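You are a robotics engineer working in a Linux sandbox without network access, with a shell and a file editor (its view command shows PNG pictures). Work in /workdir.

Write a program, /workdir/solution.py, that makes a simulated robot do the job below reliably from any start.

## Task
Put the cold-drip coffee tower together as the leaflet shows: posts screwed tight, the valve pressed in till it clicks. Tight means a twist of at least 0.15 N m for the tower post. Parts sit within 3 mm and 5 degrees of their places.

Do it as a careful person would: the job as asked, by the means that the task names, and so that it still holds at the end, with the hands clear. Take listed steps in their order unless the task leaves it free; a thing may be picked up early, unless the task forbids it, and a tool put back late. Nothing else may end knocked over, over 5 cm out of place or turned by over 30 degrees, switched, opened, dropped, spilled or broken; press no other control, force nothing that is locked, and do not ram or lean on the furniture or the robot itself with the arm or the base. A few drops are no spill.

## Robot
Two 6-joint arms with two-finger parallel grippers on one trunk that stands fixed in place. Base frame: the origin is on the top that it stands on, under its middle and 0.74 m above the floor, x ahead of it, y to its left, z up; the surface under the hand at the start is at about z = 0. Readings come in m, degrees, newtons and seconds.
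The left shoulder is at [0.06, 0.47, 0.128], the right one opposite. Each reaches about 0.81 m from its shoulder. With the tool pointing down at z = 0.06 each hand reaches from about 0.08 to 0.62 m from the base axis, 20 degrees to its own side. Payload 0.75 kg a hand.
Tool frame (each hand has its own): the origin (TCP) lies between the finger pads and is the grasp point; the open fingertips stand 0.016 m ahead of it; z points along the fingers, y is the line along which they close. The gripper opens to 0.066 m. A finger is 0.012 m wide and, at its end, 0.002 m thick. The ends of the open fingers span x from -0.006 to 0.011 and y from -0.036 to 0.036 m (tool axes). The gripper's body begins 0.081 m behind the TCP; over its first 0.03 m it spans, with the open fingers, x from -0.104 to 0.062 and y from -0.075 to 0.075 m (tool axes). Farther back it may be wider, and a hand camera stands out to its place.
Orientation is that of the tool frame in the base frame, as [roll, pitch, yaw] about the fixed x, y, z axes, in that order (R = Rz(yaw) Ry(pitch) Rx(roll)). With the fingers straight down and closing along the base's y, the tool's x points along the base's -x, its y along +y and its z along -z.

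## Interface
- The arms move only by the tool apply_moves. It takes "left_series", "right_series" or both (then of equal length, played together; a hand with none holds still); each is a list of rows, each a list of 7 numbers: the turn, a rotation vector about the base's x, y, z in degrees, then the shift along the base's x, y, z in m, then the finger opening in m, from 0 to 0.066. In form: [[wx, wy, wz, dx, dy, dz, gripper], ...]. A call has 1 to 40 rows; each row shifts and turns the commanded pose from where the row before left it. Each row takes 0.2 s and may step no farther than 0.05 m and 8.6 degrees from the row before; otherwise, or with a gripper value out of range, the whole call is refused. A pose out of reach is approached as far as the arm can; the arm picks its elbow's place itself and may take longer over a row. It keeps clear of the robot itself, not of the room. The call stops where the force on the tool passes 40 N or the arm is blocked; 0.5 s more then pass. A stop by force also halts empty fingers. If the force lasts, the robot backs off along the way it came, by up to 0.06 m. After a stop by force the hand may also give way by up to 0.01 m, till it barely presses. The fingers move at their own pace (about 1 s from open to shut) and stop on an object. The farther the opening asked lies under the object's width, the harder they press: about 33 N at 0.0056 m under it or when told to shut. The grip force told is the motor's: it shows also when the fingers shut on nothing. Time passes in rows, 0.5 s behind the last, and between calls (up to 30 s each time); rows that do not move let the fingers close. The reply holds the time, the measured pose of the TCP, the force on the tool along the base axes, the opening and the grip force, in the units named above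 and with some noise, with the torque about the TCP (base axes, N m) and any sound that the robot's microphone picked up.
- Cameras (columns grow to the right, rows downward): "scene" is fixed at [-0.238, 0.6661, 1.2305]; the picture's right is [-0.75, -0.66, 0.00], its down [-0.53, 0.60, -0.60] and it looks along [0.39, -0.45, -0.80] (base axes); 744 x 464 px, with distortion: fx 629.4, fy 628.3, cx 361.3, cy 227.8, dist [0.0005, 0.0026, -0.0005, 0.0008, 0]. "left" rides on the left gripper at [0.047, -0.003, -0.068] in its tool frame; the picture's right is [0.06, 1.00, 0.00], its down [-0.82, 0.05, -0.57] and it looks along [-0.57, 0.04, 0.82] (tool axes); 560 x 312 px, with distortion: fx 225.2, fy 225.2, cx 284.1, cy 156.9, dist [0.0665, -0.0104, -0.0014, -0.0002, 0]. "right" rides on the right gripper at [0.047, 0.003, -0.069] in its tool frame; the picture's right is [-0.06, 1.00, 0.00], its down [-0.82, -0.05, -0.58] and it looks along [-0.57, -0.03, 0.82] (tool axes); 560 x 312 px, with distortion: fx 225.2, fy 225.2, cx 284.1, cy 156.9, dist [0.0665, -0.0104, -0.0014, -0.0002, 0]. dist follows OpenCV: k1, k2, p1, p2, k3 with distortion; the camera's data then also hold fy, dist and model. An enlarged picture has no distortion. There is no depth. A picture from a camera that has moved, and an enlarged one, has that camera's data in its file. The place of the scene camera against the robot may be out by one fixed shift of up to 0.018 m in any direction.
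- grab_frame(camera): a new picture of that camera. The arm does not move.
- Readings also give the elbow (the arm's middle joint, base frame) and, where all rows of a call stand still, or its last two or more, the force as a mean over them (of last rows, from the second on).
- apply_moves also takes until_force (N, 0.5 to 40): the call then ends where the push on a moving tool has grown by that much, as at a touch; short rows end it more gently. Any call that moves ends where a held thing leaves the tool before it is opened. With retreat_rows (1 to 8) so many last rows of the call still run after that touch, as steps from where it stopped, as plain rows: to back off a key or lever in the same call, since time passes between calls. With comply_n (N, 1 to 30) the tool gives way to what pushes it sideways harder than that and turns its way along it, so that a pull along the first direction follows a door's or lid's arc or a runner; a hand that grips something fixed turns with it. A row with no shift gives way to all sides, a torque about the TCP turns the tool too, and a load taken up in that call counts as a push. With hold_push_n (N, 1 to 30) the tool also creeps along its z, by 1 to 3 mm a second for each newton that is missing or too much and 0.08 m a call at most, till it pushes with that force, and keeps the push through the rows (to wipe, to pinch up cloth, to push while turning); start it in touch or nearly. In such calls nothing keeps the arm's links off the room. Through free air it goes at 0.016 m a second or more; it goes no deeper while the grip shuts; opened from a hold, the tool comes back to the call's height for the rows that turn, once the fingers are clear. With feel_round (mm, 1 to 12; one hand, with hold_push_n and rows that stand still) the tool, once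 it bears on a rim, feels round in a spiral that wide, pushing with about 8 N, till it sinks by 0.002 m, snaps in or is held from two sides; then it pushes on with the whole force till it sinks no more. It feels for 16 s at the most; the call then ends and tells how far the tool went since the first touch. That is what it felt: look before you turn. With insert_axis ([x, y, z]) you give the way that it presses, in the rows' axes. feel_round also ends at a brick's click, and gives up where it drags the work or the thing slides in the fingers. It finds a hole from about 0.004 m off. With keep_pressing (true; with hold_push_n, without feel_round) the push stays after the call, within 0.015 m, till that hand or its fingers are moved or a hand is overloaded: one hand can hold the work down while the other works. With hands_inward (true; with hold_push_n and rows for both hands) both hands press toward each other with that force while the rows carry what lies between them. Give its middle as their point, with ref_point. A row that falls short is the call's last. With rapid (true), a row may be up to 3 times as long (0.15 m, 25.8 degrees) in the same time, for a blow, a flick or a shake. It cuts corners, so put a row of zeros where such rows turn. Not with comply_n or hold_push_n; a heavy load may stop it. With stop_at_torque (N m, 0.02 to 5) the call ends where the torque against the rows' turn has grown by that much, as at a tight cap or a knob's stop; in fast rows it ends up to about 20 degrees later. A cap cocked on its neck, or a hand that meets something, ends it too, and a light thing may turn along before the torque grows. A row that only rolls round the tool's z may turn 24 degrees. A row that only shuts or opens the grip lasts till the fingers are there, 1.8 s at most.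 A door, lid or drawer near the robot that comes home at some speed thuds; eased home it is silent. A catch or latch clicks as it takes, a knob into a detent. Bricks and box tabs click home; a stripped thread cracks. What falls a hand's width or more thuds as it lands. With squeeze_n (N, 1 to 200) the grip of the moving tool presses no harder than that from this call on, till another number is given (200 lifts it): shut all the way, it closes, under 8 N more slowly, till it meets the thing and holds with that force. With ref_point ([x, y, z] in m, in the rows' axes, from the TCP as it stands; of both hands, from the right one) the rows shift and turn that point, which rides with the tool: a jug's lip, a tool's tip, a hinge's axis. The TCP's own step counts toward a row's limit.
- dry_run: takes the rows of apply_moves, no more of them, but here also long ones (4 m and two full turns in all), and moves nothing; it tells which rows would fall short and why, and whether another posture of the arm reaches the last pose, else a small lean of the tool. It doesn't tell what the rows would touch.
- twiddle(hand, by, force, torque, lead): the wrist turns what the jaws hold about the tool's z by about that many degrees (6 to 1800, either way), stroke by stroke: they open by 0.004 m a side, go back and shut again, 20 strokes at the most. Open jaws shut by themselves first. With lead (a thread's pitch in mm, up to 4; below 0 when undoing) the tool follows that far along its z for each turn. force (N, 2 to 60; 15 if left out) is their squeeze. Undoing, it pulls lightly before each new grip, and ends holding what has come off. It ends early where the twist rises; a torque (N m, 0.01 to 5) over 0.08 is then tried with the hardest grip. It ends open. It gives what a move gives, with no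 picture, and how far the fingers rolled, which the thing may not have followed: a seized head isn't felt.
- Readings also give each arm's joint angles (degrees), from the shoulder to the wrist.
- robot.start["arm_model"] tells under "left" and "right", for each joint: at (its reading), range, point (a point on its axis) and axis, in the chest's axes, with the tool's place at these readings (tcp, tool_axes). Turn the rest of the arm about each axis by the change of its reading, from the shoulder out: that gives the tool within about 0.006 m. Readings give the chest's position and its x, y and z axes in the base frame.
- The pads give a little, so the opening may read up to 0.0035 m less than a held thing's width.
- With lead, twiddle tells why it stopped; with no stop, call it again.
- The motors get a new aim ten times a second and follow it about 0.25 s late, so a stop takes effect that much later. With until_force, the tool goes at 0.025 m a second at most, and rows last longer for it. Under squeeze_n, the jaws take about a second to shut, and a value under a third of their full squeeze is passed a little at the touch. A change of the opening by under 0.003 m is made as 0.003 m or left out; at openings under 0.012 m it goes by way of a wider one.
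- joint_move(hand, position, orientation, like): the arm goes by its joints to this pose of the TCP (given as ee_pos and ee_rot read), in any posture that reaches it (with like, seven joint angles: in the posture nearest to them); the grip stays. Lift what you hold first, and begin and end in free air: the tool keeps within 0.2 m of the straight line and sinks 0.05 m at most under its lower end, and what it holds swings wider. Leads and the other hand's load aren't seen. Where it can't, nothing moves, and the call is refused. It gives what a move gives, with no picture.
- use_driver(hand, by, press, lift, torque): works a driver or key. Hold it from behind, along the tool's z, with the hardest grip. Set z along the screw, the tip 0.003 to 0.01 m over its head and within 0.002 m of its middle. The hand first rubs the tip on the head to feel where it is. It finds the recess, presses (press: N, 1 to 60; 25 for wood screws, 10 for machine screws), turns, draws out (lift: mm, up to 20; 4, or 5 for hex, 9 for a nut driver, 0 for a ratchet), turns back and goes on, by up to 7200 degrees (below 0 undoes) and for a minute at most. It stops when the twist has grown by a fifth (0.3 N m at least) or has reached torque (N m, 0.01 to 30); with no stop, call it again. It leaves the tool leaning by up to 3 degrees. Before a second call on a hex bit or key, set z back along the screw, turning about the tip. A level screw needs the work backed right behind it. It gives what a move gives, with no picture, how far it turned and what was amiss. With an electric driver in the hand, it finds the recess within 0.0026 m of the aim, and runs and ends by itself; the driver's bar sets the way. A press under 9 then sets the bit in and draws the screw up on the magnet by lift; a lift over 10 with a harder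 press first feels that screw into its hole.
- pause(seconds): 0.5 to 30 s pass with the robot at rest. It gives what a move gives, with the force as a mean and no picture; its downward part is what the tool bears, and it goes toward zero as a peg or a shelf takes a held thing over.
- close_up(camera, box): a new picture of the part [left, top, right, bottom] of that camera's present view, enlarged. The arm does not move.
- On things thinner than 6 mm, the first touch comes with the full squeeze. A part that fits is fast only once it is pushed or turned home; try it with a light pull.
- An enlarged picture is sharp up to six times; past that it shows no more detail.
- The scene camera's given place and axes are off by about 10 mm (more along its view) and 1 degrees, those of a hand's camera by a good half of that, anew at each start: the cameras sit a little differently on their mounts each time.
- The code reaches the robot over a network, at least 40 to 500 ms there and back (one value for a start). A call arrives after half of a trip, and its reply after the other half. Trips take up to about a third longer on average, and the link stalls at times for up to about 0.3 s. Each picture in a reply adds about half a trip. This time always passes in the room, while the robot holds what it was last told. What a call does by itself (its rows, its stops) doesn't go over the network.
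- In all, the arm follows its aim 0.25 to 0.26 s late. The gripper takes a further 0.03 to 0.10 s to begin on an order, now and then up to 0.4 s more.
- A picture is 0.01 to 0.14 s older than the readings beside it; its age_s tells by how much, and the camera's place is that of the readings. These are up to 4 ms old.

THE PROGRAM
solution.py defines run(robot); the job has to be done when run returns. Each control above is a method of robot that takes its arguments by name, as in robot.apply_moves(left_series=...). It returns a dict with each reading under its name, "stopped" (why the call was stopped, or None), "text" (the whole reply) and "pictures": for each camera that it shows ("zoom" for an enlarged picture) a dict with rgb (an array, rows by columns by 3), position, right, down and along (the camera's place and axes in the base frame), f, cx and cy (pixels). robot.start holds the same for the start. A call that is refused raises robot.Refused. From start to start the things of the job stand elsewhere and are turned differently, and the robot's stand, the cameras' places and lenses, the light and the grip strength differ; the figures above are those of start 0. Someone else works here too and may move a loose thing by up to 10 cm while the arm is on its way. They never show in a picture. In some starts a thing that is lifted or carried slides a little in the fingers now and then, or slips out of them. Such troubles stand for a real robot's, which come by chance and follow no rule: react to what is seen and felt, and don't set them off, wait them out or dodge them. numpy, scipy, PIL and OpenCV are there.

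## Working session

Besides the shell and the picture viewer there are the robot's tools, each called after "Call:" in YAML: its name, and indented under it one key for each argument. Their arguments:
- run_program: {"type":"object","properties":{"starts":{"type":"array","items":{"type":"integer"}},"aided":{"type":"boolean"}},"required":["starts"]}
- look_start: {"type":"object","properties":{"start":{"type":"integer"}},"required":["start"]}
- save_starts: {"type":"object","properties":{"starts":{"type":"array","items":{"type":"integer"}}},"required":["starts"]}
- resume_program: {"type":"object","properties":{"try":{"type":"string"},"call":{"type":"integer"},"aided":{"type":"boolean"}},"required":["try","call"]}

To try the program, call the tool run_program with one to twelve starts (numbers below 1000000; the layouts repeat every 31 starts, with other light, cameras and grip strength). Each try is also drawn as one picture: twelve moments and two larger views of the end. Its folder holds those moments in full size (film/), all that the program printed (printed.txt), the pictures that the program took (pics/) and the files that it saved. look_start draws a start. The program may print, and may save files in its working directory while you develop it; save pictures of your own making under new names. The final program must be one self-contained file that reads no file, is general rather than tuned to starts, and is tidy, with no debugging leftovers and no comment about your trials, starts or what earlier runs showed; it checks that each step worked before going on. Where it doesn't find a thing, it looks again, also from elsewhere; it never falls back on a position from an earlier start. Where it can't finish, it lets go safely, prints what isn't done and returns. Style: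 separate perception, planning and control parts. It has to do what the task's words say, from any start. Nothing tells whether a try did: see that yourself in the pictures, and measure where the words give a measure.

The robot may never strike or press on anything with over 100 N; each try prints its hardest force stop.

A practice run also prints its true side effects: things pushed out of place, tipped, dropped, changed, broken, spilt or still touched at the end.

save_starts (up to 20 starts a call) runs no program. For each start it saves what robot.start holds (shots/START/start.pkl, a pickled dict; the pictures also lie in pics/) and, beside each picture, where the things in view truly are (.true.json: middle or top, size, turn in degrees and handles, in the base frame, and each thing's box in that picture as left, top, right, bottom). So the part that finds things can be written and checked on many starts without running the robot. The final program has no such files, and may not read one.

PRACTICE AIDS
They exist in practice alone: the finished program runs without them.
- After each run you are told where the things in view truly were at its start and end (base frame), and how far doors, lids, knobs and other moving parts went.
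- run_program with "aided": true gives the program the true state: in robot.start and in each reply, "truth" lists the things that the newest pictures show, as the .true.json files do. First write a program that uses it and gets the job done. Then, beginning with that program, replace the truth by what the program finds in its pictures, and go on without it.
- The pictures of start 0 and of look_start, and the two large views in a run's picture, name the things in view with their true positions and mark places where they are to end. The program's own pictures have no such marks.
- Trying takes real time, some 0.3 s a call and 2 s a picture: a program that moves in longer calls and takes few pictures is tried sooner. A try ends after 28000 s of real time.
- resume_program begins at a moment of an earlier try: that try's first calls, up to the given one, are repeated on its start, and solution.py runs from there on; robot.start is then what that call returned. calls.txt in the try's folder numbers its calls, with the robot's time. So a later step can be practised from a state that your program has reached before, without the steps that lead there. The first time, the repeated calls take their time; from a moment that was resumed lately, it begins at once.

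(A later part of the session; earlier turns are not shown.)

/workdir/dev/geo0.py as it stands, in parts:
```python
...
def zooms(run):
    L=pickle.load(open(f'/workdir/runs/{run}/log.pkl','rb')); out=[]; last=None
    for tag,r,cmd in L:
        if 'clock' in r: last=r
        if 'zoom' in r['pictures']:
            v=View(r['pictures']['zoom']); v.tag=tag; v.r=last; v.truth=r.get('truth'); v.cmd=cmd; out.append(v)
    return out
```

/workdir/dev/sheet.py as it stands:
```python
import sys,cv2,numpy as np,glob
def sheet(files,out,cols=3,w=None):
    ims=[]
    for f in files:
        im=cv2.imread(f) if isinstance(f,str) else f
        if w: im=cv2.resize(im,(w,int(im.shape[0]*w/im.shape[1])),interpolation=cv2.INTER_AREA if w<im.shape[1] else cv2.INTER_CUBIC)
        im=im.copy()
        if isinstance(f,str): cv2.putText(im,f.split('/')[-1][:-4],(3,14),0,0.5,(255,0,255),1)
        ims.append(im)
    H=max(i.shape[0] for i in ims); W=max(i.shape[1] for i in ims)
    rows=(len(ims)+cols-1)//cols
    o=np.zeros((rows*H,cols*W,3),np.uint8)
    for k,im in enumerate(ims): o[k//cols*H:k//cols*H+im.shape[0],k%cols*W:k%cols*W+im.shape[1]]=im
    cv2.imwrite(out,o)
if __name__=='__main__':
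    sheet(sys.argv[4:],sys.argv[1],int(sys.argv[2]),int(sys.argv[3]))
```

View /workdir/tmp/leaflet.png

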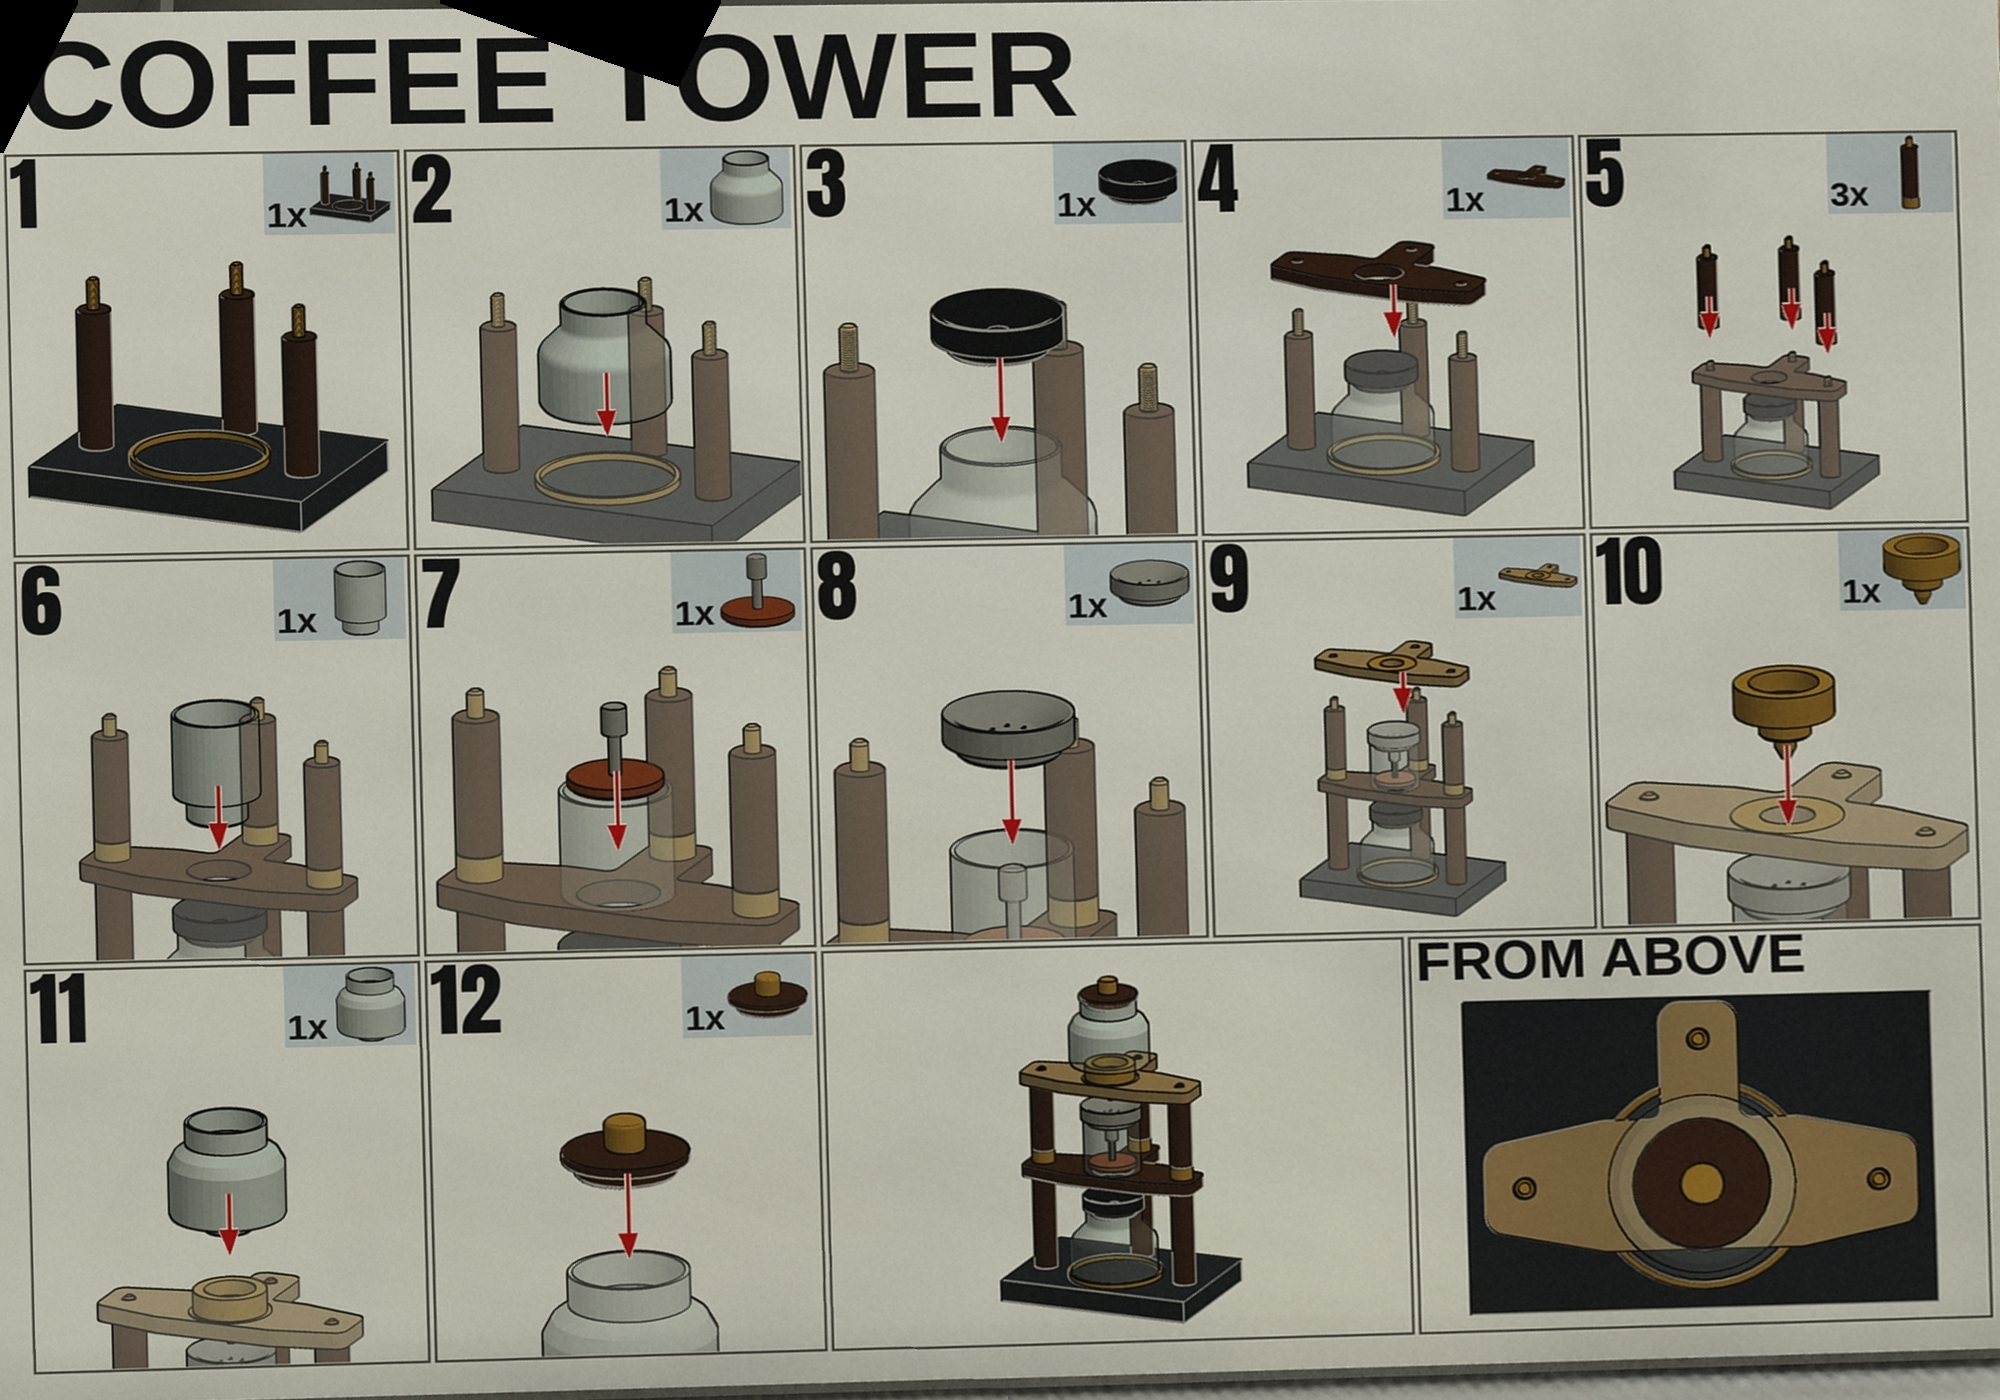

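```bash
cd /workdir && cat runs/009_start14/printed.txt | cut -c1-260 | head -40; ls runs/009_start14/pics | grep png | tr '\n' ' '; cat > tmp/l.py <<'E'
import sys; sys.path.insert(0,'/workdir/dev')
from geo0 import *
Z=zooms('009_start14')
for i,v in enumerate(Z):
    print(i,v.tag,v.rgb.shape,round(v.f)); cv2.imwrite(f'/workdir/tmp/z{i:02d}.png',v.rgb[:,:,::-1])
E
python3 tmp/l.py
```

```text
[ 51.630779     0.44837277   0.         112.05582705  89.5262075
  21.7354672  -98.29235054]
carafe funnel (array([-0.6, -0.1,  0.1]), 2) (array([-0.2, -0.1,  0.1]), 1) (array([-0.2,  0. ,  0.1]), 1)
grip 46.4 p [0.3794, -0.1183, 0.0196] err [ 1.2 -1.6 -2.5] [-0.35  0.13  0.12] F [-1.5, -2.7, 1.9] T [0.14, -0.21, 0.01] q [48.1, 25.5, 0.0, 96.0, -1.0, 48.0, -2.0] w 0.056 32.7
[{'name': 'carafe funnel', 'centre': [0.363, -0.131, 0.215], 'size': [0.058, 0.058, 0.02], 'yaw': 169.0, 'tilt': 4, 'foot_top_z': [0.203, 0.228]}] [ 0.36325537 -0.13356699  0.22665603]
(array([-0.8,  0.9,  0.3]), 2)
water flask (array([ 0.8, -0.4, -0.2]), 7) (array([-0.4, -0.3,  0.9]), 7) (array([ 0.3, -0.5,  0.4]), 6)
grip 93.8 p [0.4946, -0.2087, 0.0802] err [-2.3 -2.9 -7.2] [-0.28  0.83 -0.21] F [-4.5, -3.5, 0.0] T [0.0, -0.06, -0.01] q [31.3, 23.6, 0.0, 87.0, -0.8, 54.4, -1.4] w 0.0522 32.3
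[{'name': 'water flask', 'centre': [0.363, -0.131, 0.193], 'size': [0.076, 0.076, 0.08], 'yaw': -44.0, 'tilt': 3, 'foot_top_z': [0.151, 0.235]}] [ 0.36420095 -0.13289179  0.23424929]
(array([-1.4,  1.5, -0.5]), 2)
grounds cup (array([-1.2, -0.6, -1. ]), 7) (array([-0.6, -0. , -0. ]), 2) (array([-0. , -0.6,  0.5]), 2)
grip 134.5 p [0.3045, -0.3085, 0.071] err [-0.  -0.9  0.2] [0.21 0.15 0.05] F [-0.4, 0.3, 6.6] T [0.07, 0.07, 0.01] q [33.7, -9.7, 0.0, 133.4, -0.5, 46.2, -2.3] w 0.0526 33.0
[{'name': 'grounds cup', 'centre': [0.361, -0.134, 0.21], 'size': [0.054, 0.054, 0.074], 'yaw': -169.0, 'tilt': 1, 'foot_top_z': [0.173, 0.248]}] [ 0.36216926 -0.13678789  0.24541906]
(array([-1.5, -0.5,  0.4]), 2)
sprinkler dish (array([-0.5,  0.7, -0.4]), 6) (array([-0.9, -0.3, -0.1]), 7) (array([ 0.9, -0.2,  0.3]), 2)
grip 175.3 p [0.5126, -0.4284, 0.0194] err [-1.3  0.1 -1.7] [0.   0.31 0.4 ] F [0.5, -0.2, 6.0] T [-0.15, 0.11, -0.02] q [5.5, 22.4, 0.0, 101.4, -0.8, 45.9, -1.7] w 0.0562 32.9
[{'name': 'sprinkler dish', 'centre': [0.364, -0.13, 0.219], 'size': [0.058, 0.058, 0.02], 'yaw': 150.0, 'tilt': 3, 'foot_top_z': [0.207, 0.232]}] [ 0.3640603  -0.13238231  0.22957389]
(array([-0.7,  1. ,  0.6]), 2)
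flask lid (array([-0.6,  0.4, -0.1]), 5) (array([-0. , -0.3,  0.2]), 6) (array([0.3, 0. , 0.3]), 5)
grip 223.4 p [0.287, -0.4273, 0.0277] err [-4.1 -1.  -3.1] [-0.11  0.84 -0.07] F [-4.3, 0.4, -0.1] T [-0.01, -0.19, 0.04] q [11.5, -8.7, 0.0, 142.1, -1.3, 46.8, -0.9] w 0.0536 32.9
[{'name': 'flask lid', 'centre': [0.359, -0.134, 0.231], 'size': [0.056, 0.056, 0.027], 'yaw': -32.0, 'tilt': 3, 'foot_top_z': [0.216, 0.246]}] [ 0.36088038 -0.13529188  0.24540884]
(array([ 0. , -0.1, -0.4]), 1)
filter stone (array([-0.2, -0.3,  0.8]), 2) (array([ 0. , -0.2, -0.6]), 1) (array([-0. , -0.2,  0.4]), 1)
grip 254.8 p [0.219, -0.3376, 0.0429] err [ 0.7 -1.   0.2] [-0.2   0.12  0.09] F [0.6, -0.5, 5.1] T [0.09, 0.07, 0.02] q [40.6, -16.0, 0.0, 145.3, -1.0, 50.7, -1.4] w 0.0106 33.6
[{'name': 'filter stone', 'centre': [0.361, -0.134, 0.222], 'size': [0.046, 0.046, 0.043], 'yaw': 172.0, 'tilt': 1, 'foot_top_z': [0.2, 0.244]}] [ 0.36177291 -0.13608517  0.2448161 ]
(array([ 0.1,  0.8, -0.4]), 1)
drip valve (array([-0.2, -0.6,  0.2]), 2) (array([-1.4,  1.5,  1.4]), 7) (array([0.1, 0.7, 0.4]), 5)
grip 298.9 p [0.6016, -0.2063, 0.0382] err [ -1.6  -4.4 -10.6] [-0.88  1.15  0.4 ] F [-2.9, -1.7, 1.2] T [-0.05, 0.19, 0.01] q [26.2, 39.4, 0.0, 70.7, -1.0, 45.0, -1.8] w 0.0 24.7
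[] [ 0.36556297 -0.13335805  0.23235024]
(array([-0.5, -0.3, -0.7]), 1)
tower post (array([-0.6,  0.4,  0.1]), 5) (array([-0.5, -0.5,  0.2]), 2) (array([-0.1, -0.3,  0.9]), 3)
grip 335.5 p [0.2068, -0.4062, 0.0728] err [ 1.6 -1.4 -1.4] [ 0.05 -0.19  0.25] F [-0.2, 1.4, 4.2] T [0.09, 0.01, -0.03] q [24.7, -31.3, 0.0, 149.7, -1.1, 61.3, -1.2] w 0.0203 32.9
[] [ 0.36378741 -0.135213    0.24431253]
(array([-1.5, -0.5,  0.7]), 2)
000_left.png 000_right.png 000_scene.png 006_zoom.png 007_zoom.png 010_zoom.png 011_zoom.png 014_zoom.png 015_zoom.png 017_zoom.png 022_zoom.png 023_zoom.png 031_zoom.png 035_zoom.png 037_zoom.png 082_zoom.png 086_zoom.png 088_zoom.png 122_zoom.png 126_zoom.png 128_zoom.png 159_zoom.png 162_zoom.png 165_zoom.png 200_zoom.png 203_zoom.png 206_zoom.png 220_zoom.png 224_zoom.png 226_zoom.png 252_zoom.png 256_zoom.png 258_zoom.png 278_zoom.png 282_zoom.png 284_zoom.png 0 gripper (312, 560, 3) 293
1 gripper (462, 744, 3) 556
2 gripper (312, 560, 3) 293
3 gripper (462, 744, 3) 556
4 gripper (312, 560, 3) 293
5 gripper (462, 744, 3) 556
6 gripper (312, 560, 3) 293
7 gripper (312, 560, 3) 293
8 gripper (462, 744, 3) 556
9 open carafe funnel (312, 560, 3) 231
10 held carafe funnel (312, 560, 3) 231
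11 carafe funnel (312, 560, 3) 1102
12 open water flask (312, 560, 3) 231
13 held water flask (312, 560, 3) 231
14 water flask (312, 560, 3) 572
15 open grounds cup (312, 560, 3) 231
16 held grounds cup (312, 560, 3) 231
17 grounds cup (312, 560, 3) 572
18 open sprinkler dish (312, 560, 3) 231
19 held sprinkler dish (312, 560, 3) 231
20 sprinkler dish (312, 560, 3) 1103
21 open flask lid (312, 560, 3) 231
22 held flask lid (312, 560, 3) 231
23 flask lid (312, 560, 3) 1102
24 open filter stone (312, 560, 3) 231
25 held filter stone (312, 560, 3) 231
26 filter stone (312, 560, 3) 882
27 open drip valve (312, 560, 3) 231
28 held drip valve (312, 560, 3) 231
29 drip valve (312, 560, 3) 882
30 open tower post (312, 560, 3) 231
31 held tower post (312, 560, 3) 231
32 tower post (312, 560, 3) 510
```

View /workdir/runs/009_start14/film.png

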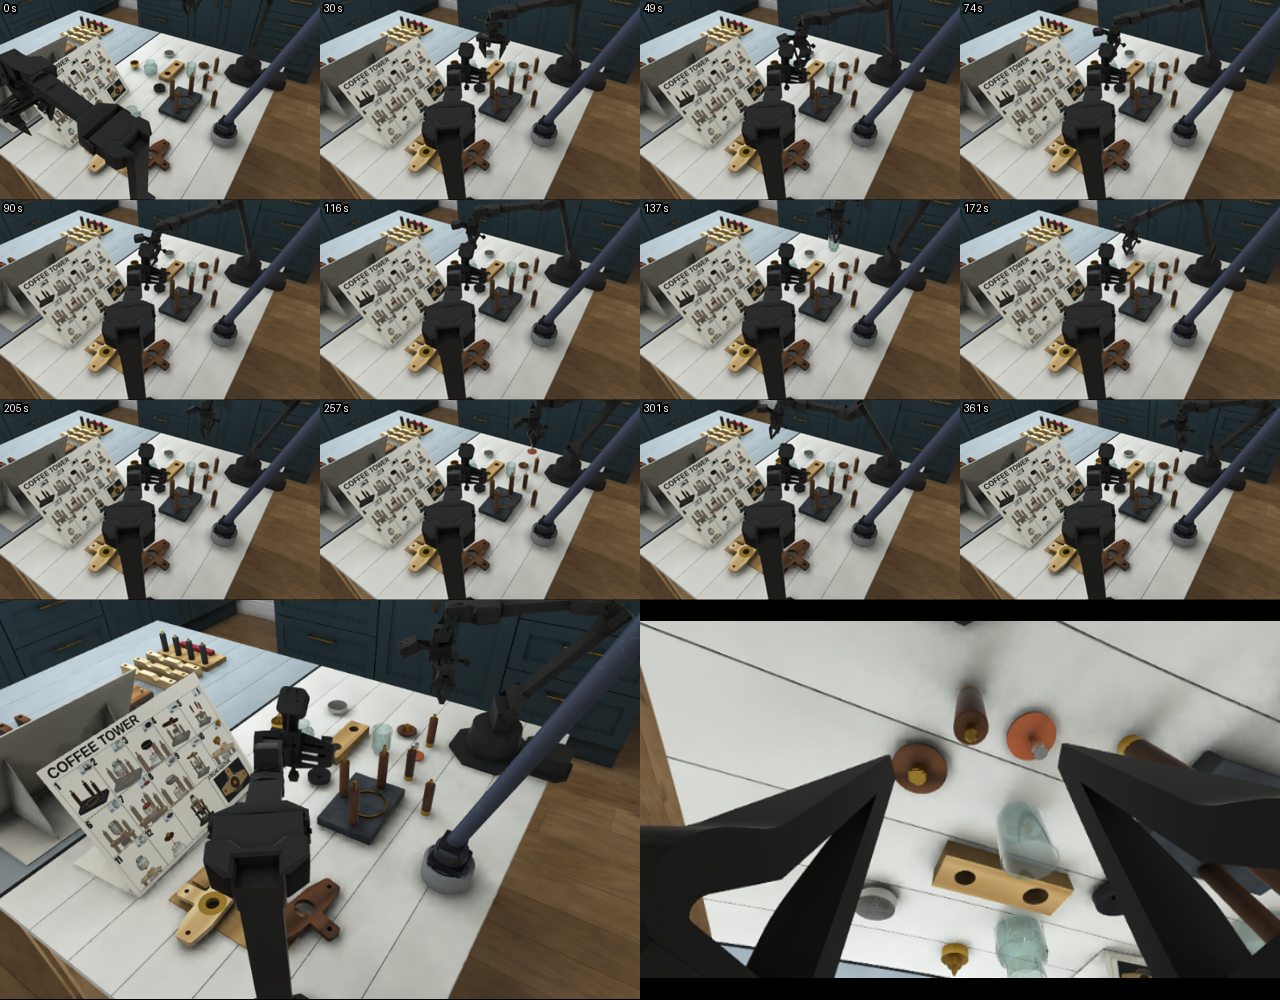

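```bash
cd /workdir && python3 dev/sheet.py tmp/a.png 3 560 tmp/z11.png tmp/z14.png tmp/z17.png tmp/z20.png tmp/z23.png tmp/z26.png tmp/z32.png tmp/z27.png tmp/z28.png && python3 dev/sheet.py tmp/b.png 3 560 tmp/z09.png tmp/z10.png tmp/z12.png tmp/z13.png tmp/z15.png tmp/z16.png tmp/z18.png tmp/z19.png tmp/z21.png tmp/z22.png tmp/z24.png tmp/z25.png tmp/z30.png tmp/z31.png && python3 dev/sheet.py tmp/c.png 2 800 tmp/z00.png tmp/z02.png tmp/z04.png tmp/z06.png tmp/z07.png
```

```text
(no output)
```

View /workdir/tmp/a.png

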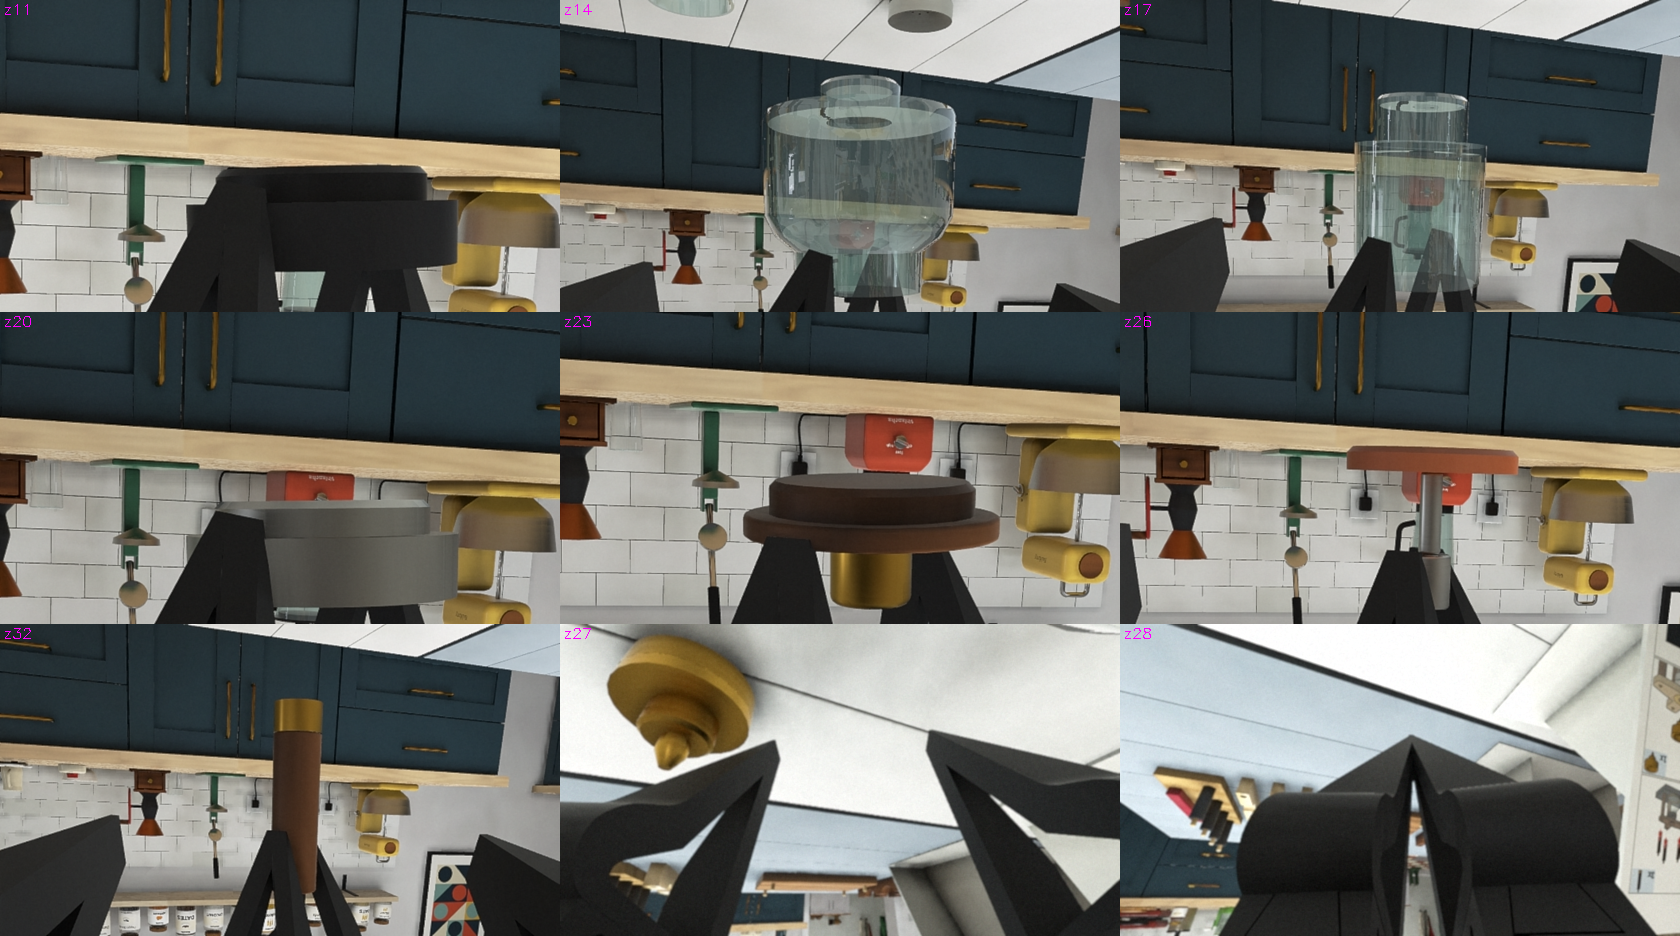

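View /workdir/tmp/b.png

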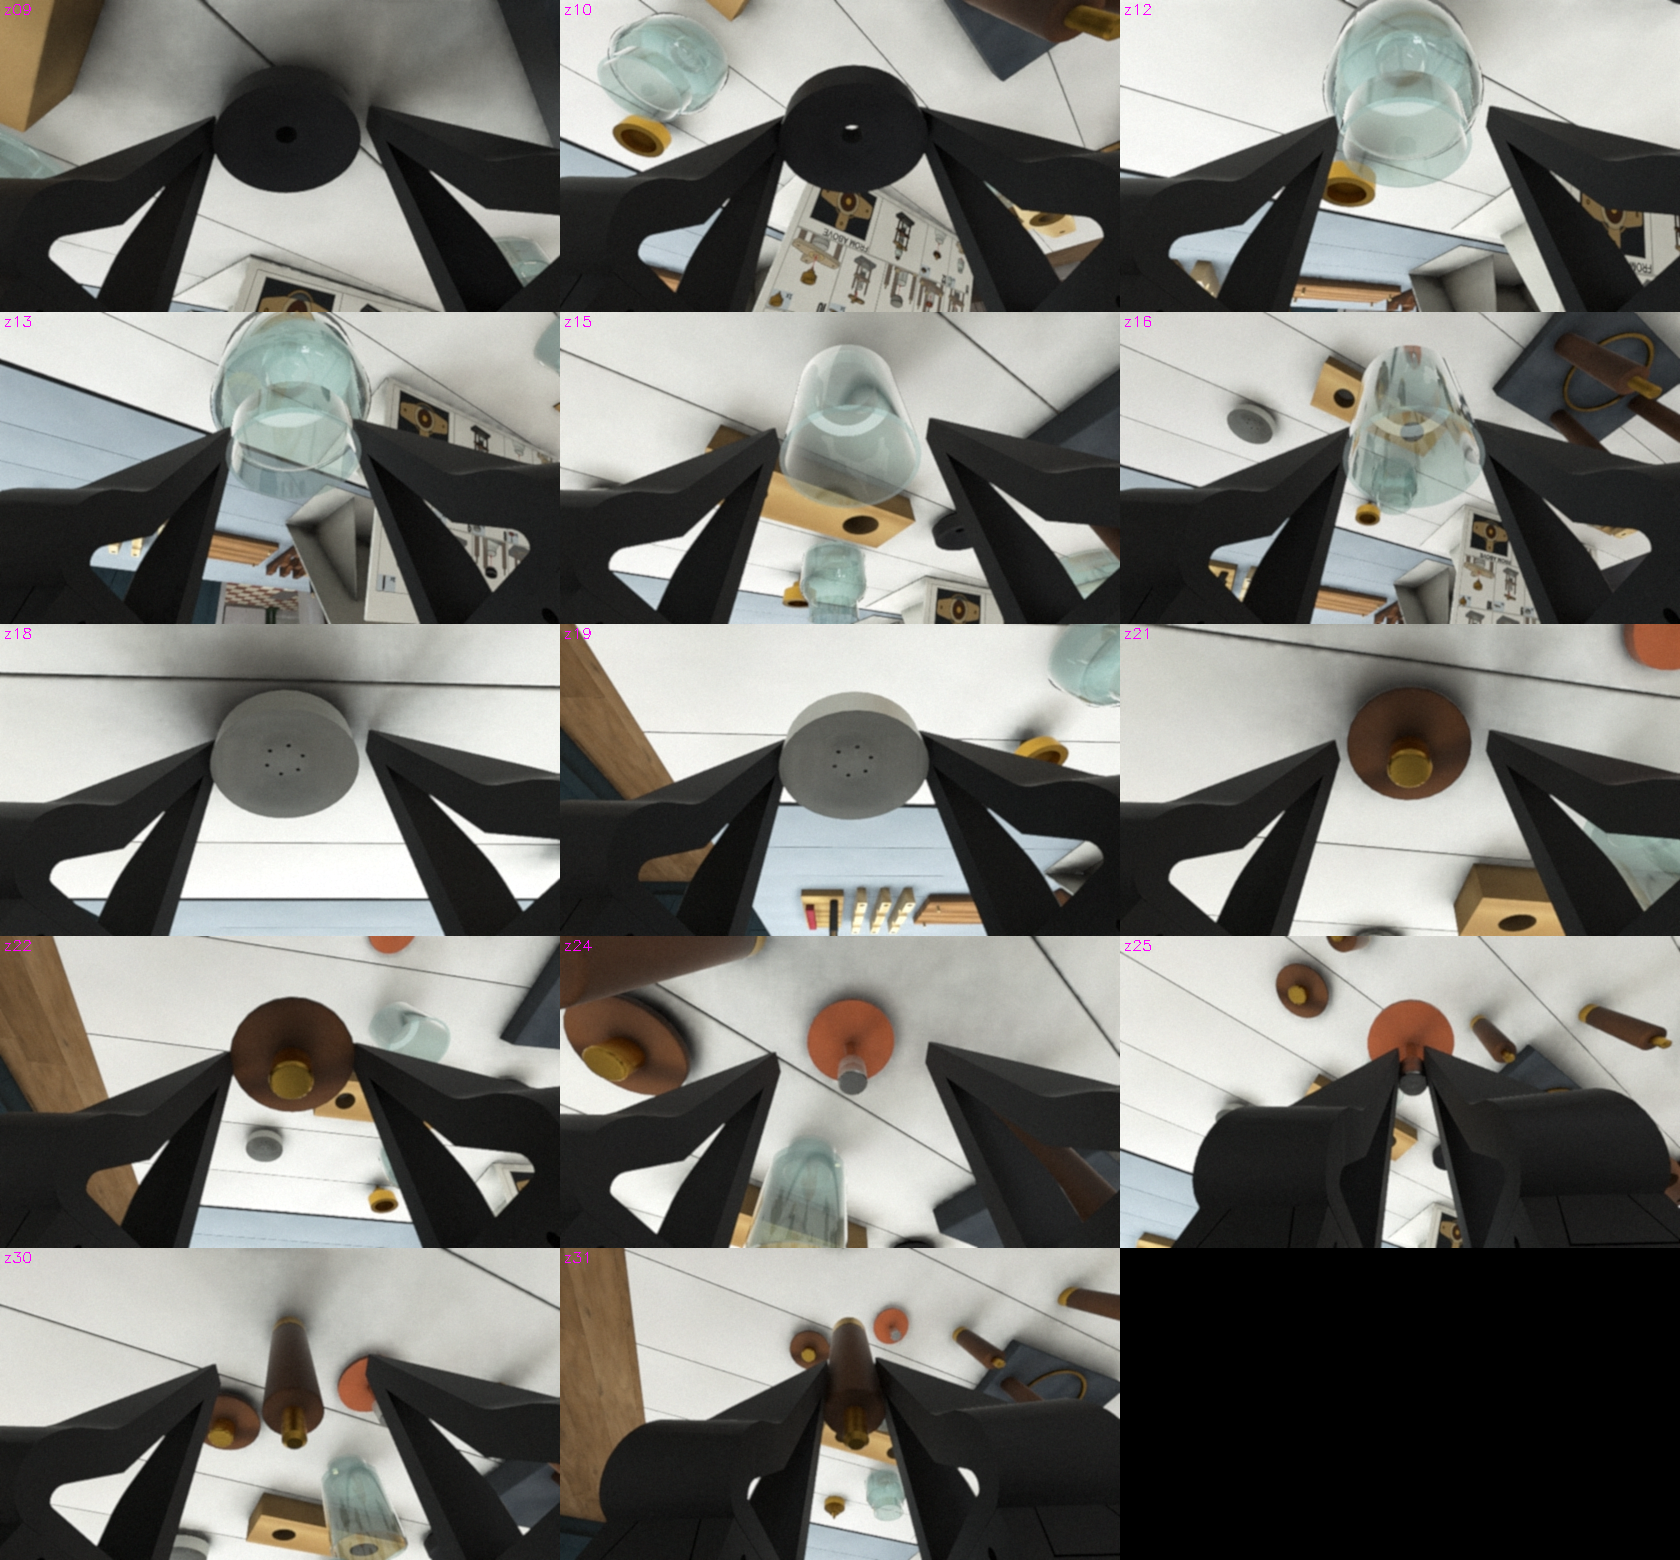

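View /workdir/tmp/c.png

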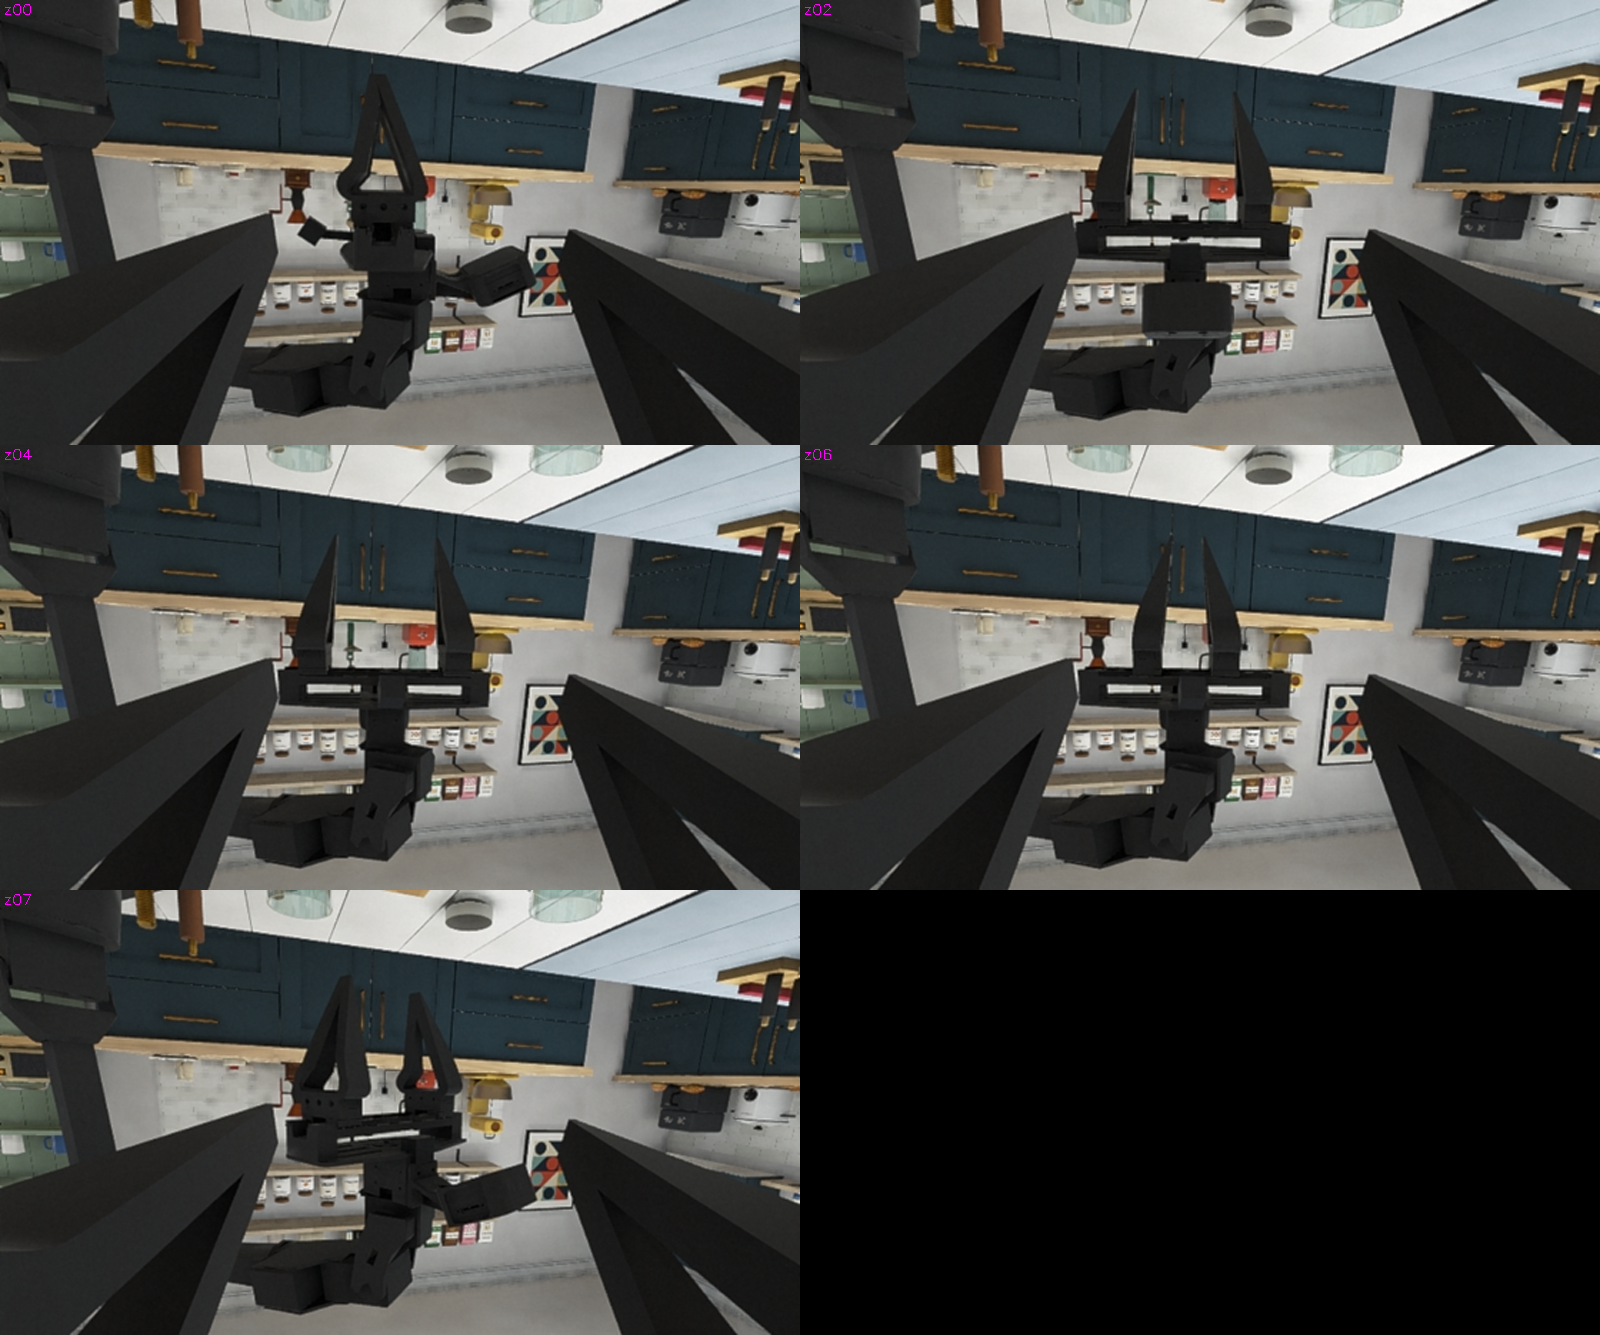

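```bash
cd /workdir && cat > tmp/l.py <<'E'
import sys; sys.path.insert(0,'/workdir/dev')
from geo0 import *
L=pickle.load(open('/workdir/runs/009_start14/log.pkl','rb'))
for i,(tag,r,cmd) in enumerate(L):
    v=[t for t in (r.get('truth') or []) if t['name']=='drip valve']
    if 215<i<256: print(i,tag,r.get('clock'),r.get('right_ee_pos'),np.round(cmd['right'][0],3),[(t['centre'],t.get('tilt')) for t in v],[l for l in r['text'].split('\n') if 'sound' in l or 'thud' in l])
E
python3 tmp/l.py; tail -5 runs/009_start14/calls.txt; ls runs/009_start14 runs/009_start14/film
```

```text
216 go 296.3 [0.6006, -0.2061, 0.0382] [ 0.603 -0.202  0.049] [] []
217 open drip valve None None [ 0.603 -0.202  0.049] [] []
218 go 298.9 [0.6016, -0.2063, 0.0382] [ 0.603 -0.202  0.049] [] []
219 go 301.5 [0.6058, -0.2045, 0.2007] [ 0.603 -0.202  0.219] [] []
220 held drip valve None None [ 0.603 -0.202  0.219] [] []
221 play 305.2 [0.3642, -0.1304, 0.231] [ 0.36 -0.13  0.25] [] []
222 drip valve None None [ 0.36 -0.13  0.25] [] []
223 play 308.4 [0.6027, -0.2118, 0.1899] [ 0.603 -0.211  0.2  ] [] []
224 go 310.9 [0.6025, -0.2082, 0.0645] [ 0.602 -0.205  0.069] [] []
225 go 311.8 [0.601, -0.2058, 0.058] [ 0.6   -0.202  0.063] [] []
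226 go 312.9 [0.6012, -0.205, 0.0388] [ 0.6   -0.201  0.043] [] []
227 go 314.8 [0.6003, -0.205, 0.0353] [ 0.6   -0.201  0.043] [] []
228 go 316.5 [0.5995, -0.2054, 0.106] [ 0.6   -0.201  0.143] [] []
229 go 317.8 [0.6022, -0.2041, 0.1954] [ 0.6   -0.201  0.22 ] [] []
230 play 323.3 [0.2112, -0.4062, 0.1973] [ 0.206 -0.406  0.2  ] [] []
231 go 325.4 [0.2035, -0.4067, 0.1073] [ 0.202 -0.406  0.106] [] []
232 go 326.3 [0.2058, -0.4066, 0.1026] [ 0.206 -0.406  0.103] [] []
233 go 327.2 [0.2063, -0.4072, 0.1019] [ 0.208 -0.406  0.104] [] []
234 go 328.1 [0.2064, -0.4074, 0.1019] [ 0.208 -0.405  0.106] [] []
235 go 329.0 [0.2078, -0.4069, 0.1038] [ 0.209 -0.404  0.108] [] []
236 go 329.9 [0.21, -0.4057, 0.0935] [ 0.209 -0.404  0.094] [] []
237 go 330.8 [0.2075, -0.406, 0.0887] [ 0.206 -0.405  0.089] [] []
238 go 331.7 [0.2062, -0.4066, 0.0746] [ 0.205 -0.405  0.074] [] []
239 go 332.6 [0.2077, -0.4067, 0.0733] [ 0.206 -0.405  0.074] [] []
240 go 333.5 [0.2071, -0.4061, 0.0731] [ 0.205 -0.405  0.074] [] []
241 open tower post None None [ 0.205 -0.405  0.074] [] []
242 go 335.5 [0.2068, -0.4062, 0.0728] [ 0.205 -0.405  0.074] [] []
243 go 338.0 [0.2055, -0.4065, 0.2365] [ 0.205 -0.405  0.244] [] []
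244 held tower post None None [ 0.205 -0.405  0.244] [] []
245 play 343.0 [0.3628, -0.1322, 0.2425] [ 0.36 -0.13  0.25] [] []
246 tower post None None [ 0.36 -0.13  0.25] [] []
247 play 347.8 [0.2082, -0.4053, 0.197] [ 0.206 -0.406  0.2  ] [] []
248 go 350.0 [0.2072, -0.4099, 0.0961] [ 0.205 -0.407  0.097] [] []
249 go 350.8 [0.2062, -0.407, 0.0933] [ 0.205 -0.404  0.095] [] []
250 go 351.7 [0.2058, -0.4067, 0.0915] [ 0.206 -0.403  0.095] [] []
251 go 352.7 [0.2061, -0.4065, 0.0931] [ 0.208 -0.403  0.098] [] []
252 go 353.6 [0.2074, -0.4061, 0.0943] [ 0.209 -0.403  0.098] [] []
253 go 354.7 [0.2099, -0.406, 0.0785] [ 0.208 -0.403  0.078] [] []
254 go 355.6 [0.2083, -0.406, 0.0728] [ 0.205 -0.404  0.073] [] []
255 go 356.5 [0.2084, -0.4059, 0.0728] [ 0.204 -0.404  0.073] [] []
254 354.7 s apply_moves
255 355.6 s apply_moves
256 356.5 s apply_moves
257 359.0 s apply_moves
258 360.7 s apply_moves
runs/009_start14:
calls.txt
film
film.png
log.pkl
pics
printed.txt
solution.py

runs/009_start14/film:
00_0s.png
01_30s.png
02_49s.png
03_74s.png
04_90s.png
05_116s.png
06_137s.png
07_172s.png
08_205s.png
09_257s.png
10_301s.png
11_361s.png
```

```bash
cd /workdir && cat > tmp/l.py <<'E'
import sys; sys.path.insert(0,'/workdir/dev')
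from geo0 import *
L=pickle.load(open('/workdir/runs/009_start14/log.pkl','rb'))
for i,(tag,r,cmd) in enumerate(L):
    v=[t for t in (r.get('truth') or []) if t['name']=='drip valve']
    if 184<i<218 or v: print(i,tag,r.get('clock'),r.get('right_ee_pos'),np.round(cmd['right'][0],3),[(t['centre'],t.get('tilt')) for t in v],[l for l in r['text'].split('\n') if 'sound' in l.lower() or 'thud' in l])
print(L[205][1]['text'])
E
python3 tmp/l.py | tail -60; python3 dev/sheet.py tmp/a.png 2 800 tmp/z24.png tmp/z25.png runs/009_start14/film/09_257s.png runs/009_start14/film/10_301s.png
```

```text
178 go 238.4 [0.2875, -0.4287, 0.047] [ 0.288 -0.427  0.046] [([0.606, -0.209, 0.02], 0)] []
179 go 239.5 [0.2873, -0.4281, 0.0278] [ 0.288 -0.427  0.026] [([0.606, -0.209, 0.02], 0)] []
180 go 241.6 [0.2877, -0.4285, 0.0277] [ 0.288 -0.427  0.026] [([0.606, -0.209, 0.02], 0)] []
181 go 243.5 [0.2838, -0.4297, 0.115] [ 0.288 -0.427  0.126] [([0.606, -0.209, 0.02], 0)] []
182 go 244.8 [0.2876, -0.4299, 0.2109] [ 0.288 -0.427  0.22 ] [([0.606, -0.209, 0.02], 0)] []
183 play 247.3 [0.2198, -0.3388, 0.1957] [ 0.219 -0.338  0.2  ] [([0.606, -0.209, 0.02], 0)] []
184 go 249.8 [0.2206, -0.3383, 0.0794] [ 0.219 -0.337  0.078] [([0.606, -0.209, 0.02], 0)] []
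185 go 250.7 [0.2197, -0.3373, 0.0731] [ 0.218 -0.336  0.072] [([0.606, -0.209, 0.02], 0)] []
186 go 251.6 [0.2194, -0.3374, 0.0595] [ 0.218 -0.336  0.058] [([0.606, -0.209, 0.02], 0)] []
187 go 252.7 [0.2193, -0.3373, 0.0435] [ 0.218 -0.337  0.043] [([0.606, -0.209, 0.02], 0)] []
188 open filter stone None None [ 0.218 -0.337  0.043] [([0.606, -0.209, 0.02], 0)] []
189 go 254.8 [0.219, -0.3376, 0.0429] [ 0.218 -0.337  0.043] [([0.606, -0.209, 0.02], 0)] []
190 go 257.3 [0.2187, -0.3381, 0.2029] [ 0.218 -0.337  0.213] [([0.606, -0.209, 0.02], 0)] []
191 held filter stone None None [ 0.218 -0.337  0.213] [([0.606, -0.209, 0.02], 0)] []
192 play 261.9 [0.3608, -0.1331, 0.243] [ 0.36 -0.13  0.25] [([0.606, -0.209, 0.02], 0)] []
193 filter stone None None [ 0.36 -0.13  0.25] [([0.606, -0.209, 0.02], 0)] []
194 play 266.5 [0.2207, -0.3388, 0.1956] [ 0.219 -0.338  0.2  ] [([0.606, -0.209, 0.02], 0)] []
195 go 269.0 [0.2193, -0.3376, 0.0689] [ 0.219 -0.337  0.068] [([0.606, -0.209, 0.02], 0)] []
196 go 269.9 [0.22, -0.3374, 0.0632] [ 0.219 -0.337  0.063] [([0.606, -0.209, 0.02], 0)] []
197 go 271.0 [0.2192, -0.3383, 0.0438] [ 0.218 -0.337  0.043] [([0.606, -0.209, 0.02], 0)] []
198 go 272.9 [0.2189, -0.3387, 0.0428] [ 0.218 -0.337  0.043] [([0.606, -0.209, 0.02], 0)] []
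199 go 274.9 [0.2174, -0.3398, 0.133] [ 0.218 -0.337  0.143] [([0.606, -0.209, 0.02], 0)] []
200 go 276.2 [0.2194, -0.3381, 0.2104] [ 0.218 -0.337  0.22 ] [([0.606, -0.209, 0.02], 0)] []
201 play 281.1 [0.5997, -0.2115, 0.19] [ 0.603 -0.211  0.2  ] [([0.606, -0.209, 0.02], 0)] []
202 go 283.6 [0.6052, -0.2088, 0.0749] [ 0.605 -0.205  0.079] [([0.617, -0.264, 0.028], 159)] []
203 go 284.5 [0.601, -0.2048, 0.0684] [ 0.6   -0.202  0.072] [] []
204 go 285.4 [0.6003, -0.2046, 0.0545] [ 0.6   -0.202  0.057] [] []
205 go 286.3 [0.6, -0.2048, 0.051] [ 0.601 -0.203  0.057] [] []
206 go 287.2 [0.5997, -0.2055, 0.0505] [ 0.601 -0.203  0.059] [] []
207 go 288.1 [0.5995, -0.2056, 0.0524] [ 0.602 -0.203  0.062] [] []
208 go 289.0 [0.6, -0.2064, 0.0524] [ 0.604 -0.203  0.064] [] []
209 go 289.9 [0.602, -0.2054, 0.0551] [ 0.604 -0.202  0.065] [] []
210 go 290.8 [0.6024, -0.2052, 0.0552] [ 0.603 -0.202  0.063] [] []
211 go 291.7 [0.6022, -0.2068, 0.0522] [ 0.602 -0.202  0.062] [] []
212 go 292.6 [0.6012, -0.2045, 0.044] [ 0.6   -0.201  0.048] [] []
213 go 293.5 [0.5996, -0.2033, 0.0383] [ 0.6   -0.202  0.043] [] []
214 go 294.5 [0.5984, -0.2062, 0.0336] [ 0.601 -0.204  0.043] [] []
215 go 295.4 [0.6005, -0.2063, 0.038] [ 0.603 -0.203  0.048] [] []
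216 go 296.3 [0.6006, -0.2061, 0.0382] [ 0.603 -0.202  0.049] [] []
217 open drip valve None None [ 0.603 -0.202  0.049] [] []
clock: 286.3
left_ee_pos: [0.3187, 0.0232, 0.231]
left_ee_rot: [-179.1, 67.9, 105.8]
left_force: [0.4, -0.1, 0.2]
left_ft_torque: [-0.01, -0.01, 0.0]
left_gripper_width: 0.0659
left_grasp_force: 0.1
left_joint angles: [51.7, 1.3, 0.0, 112.3, 89.4, 21.7, -98.3]
left_elbow: [0.101, 0.418, 0.4271]
right_ee_pos: [0.6, -0.2048, 0.051]
right_ee_rot: [-178.3, 25.1, -151.3]
right_force: [0.9, 1.3, 1.4]
right_ft_torque: [-0.09, 0.06, 0.01]
right_gripper_width: 0.0659
right_grasp_force: 0.1
right_joint angles: [26.4, 38.2, 0.0, 70.4, -1.1, 46.3, -1.4]
right_elbow: [0.268, -0.3671, 0.3269]
right joints allow a turn about the tool's z of: [170.0, -170.0]
chest position: [0.0, -0.0001, 0.1278]
chest axes: [[1.0, 0.0, 0.0], [0.0, 1.0, 0.0], [0.0, 0.0, 1.0]]
```

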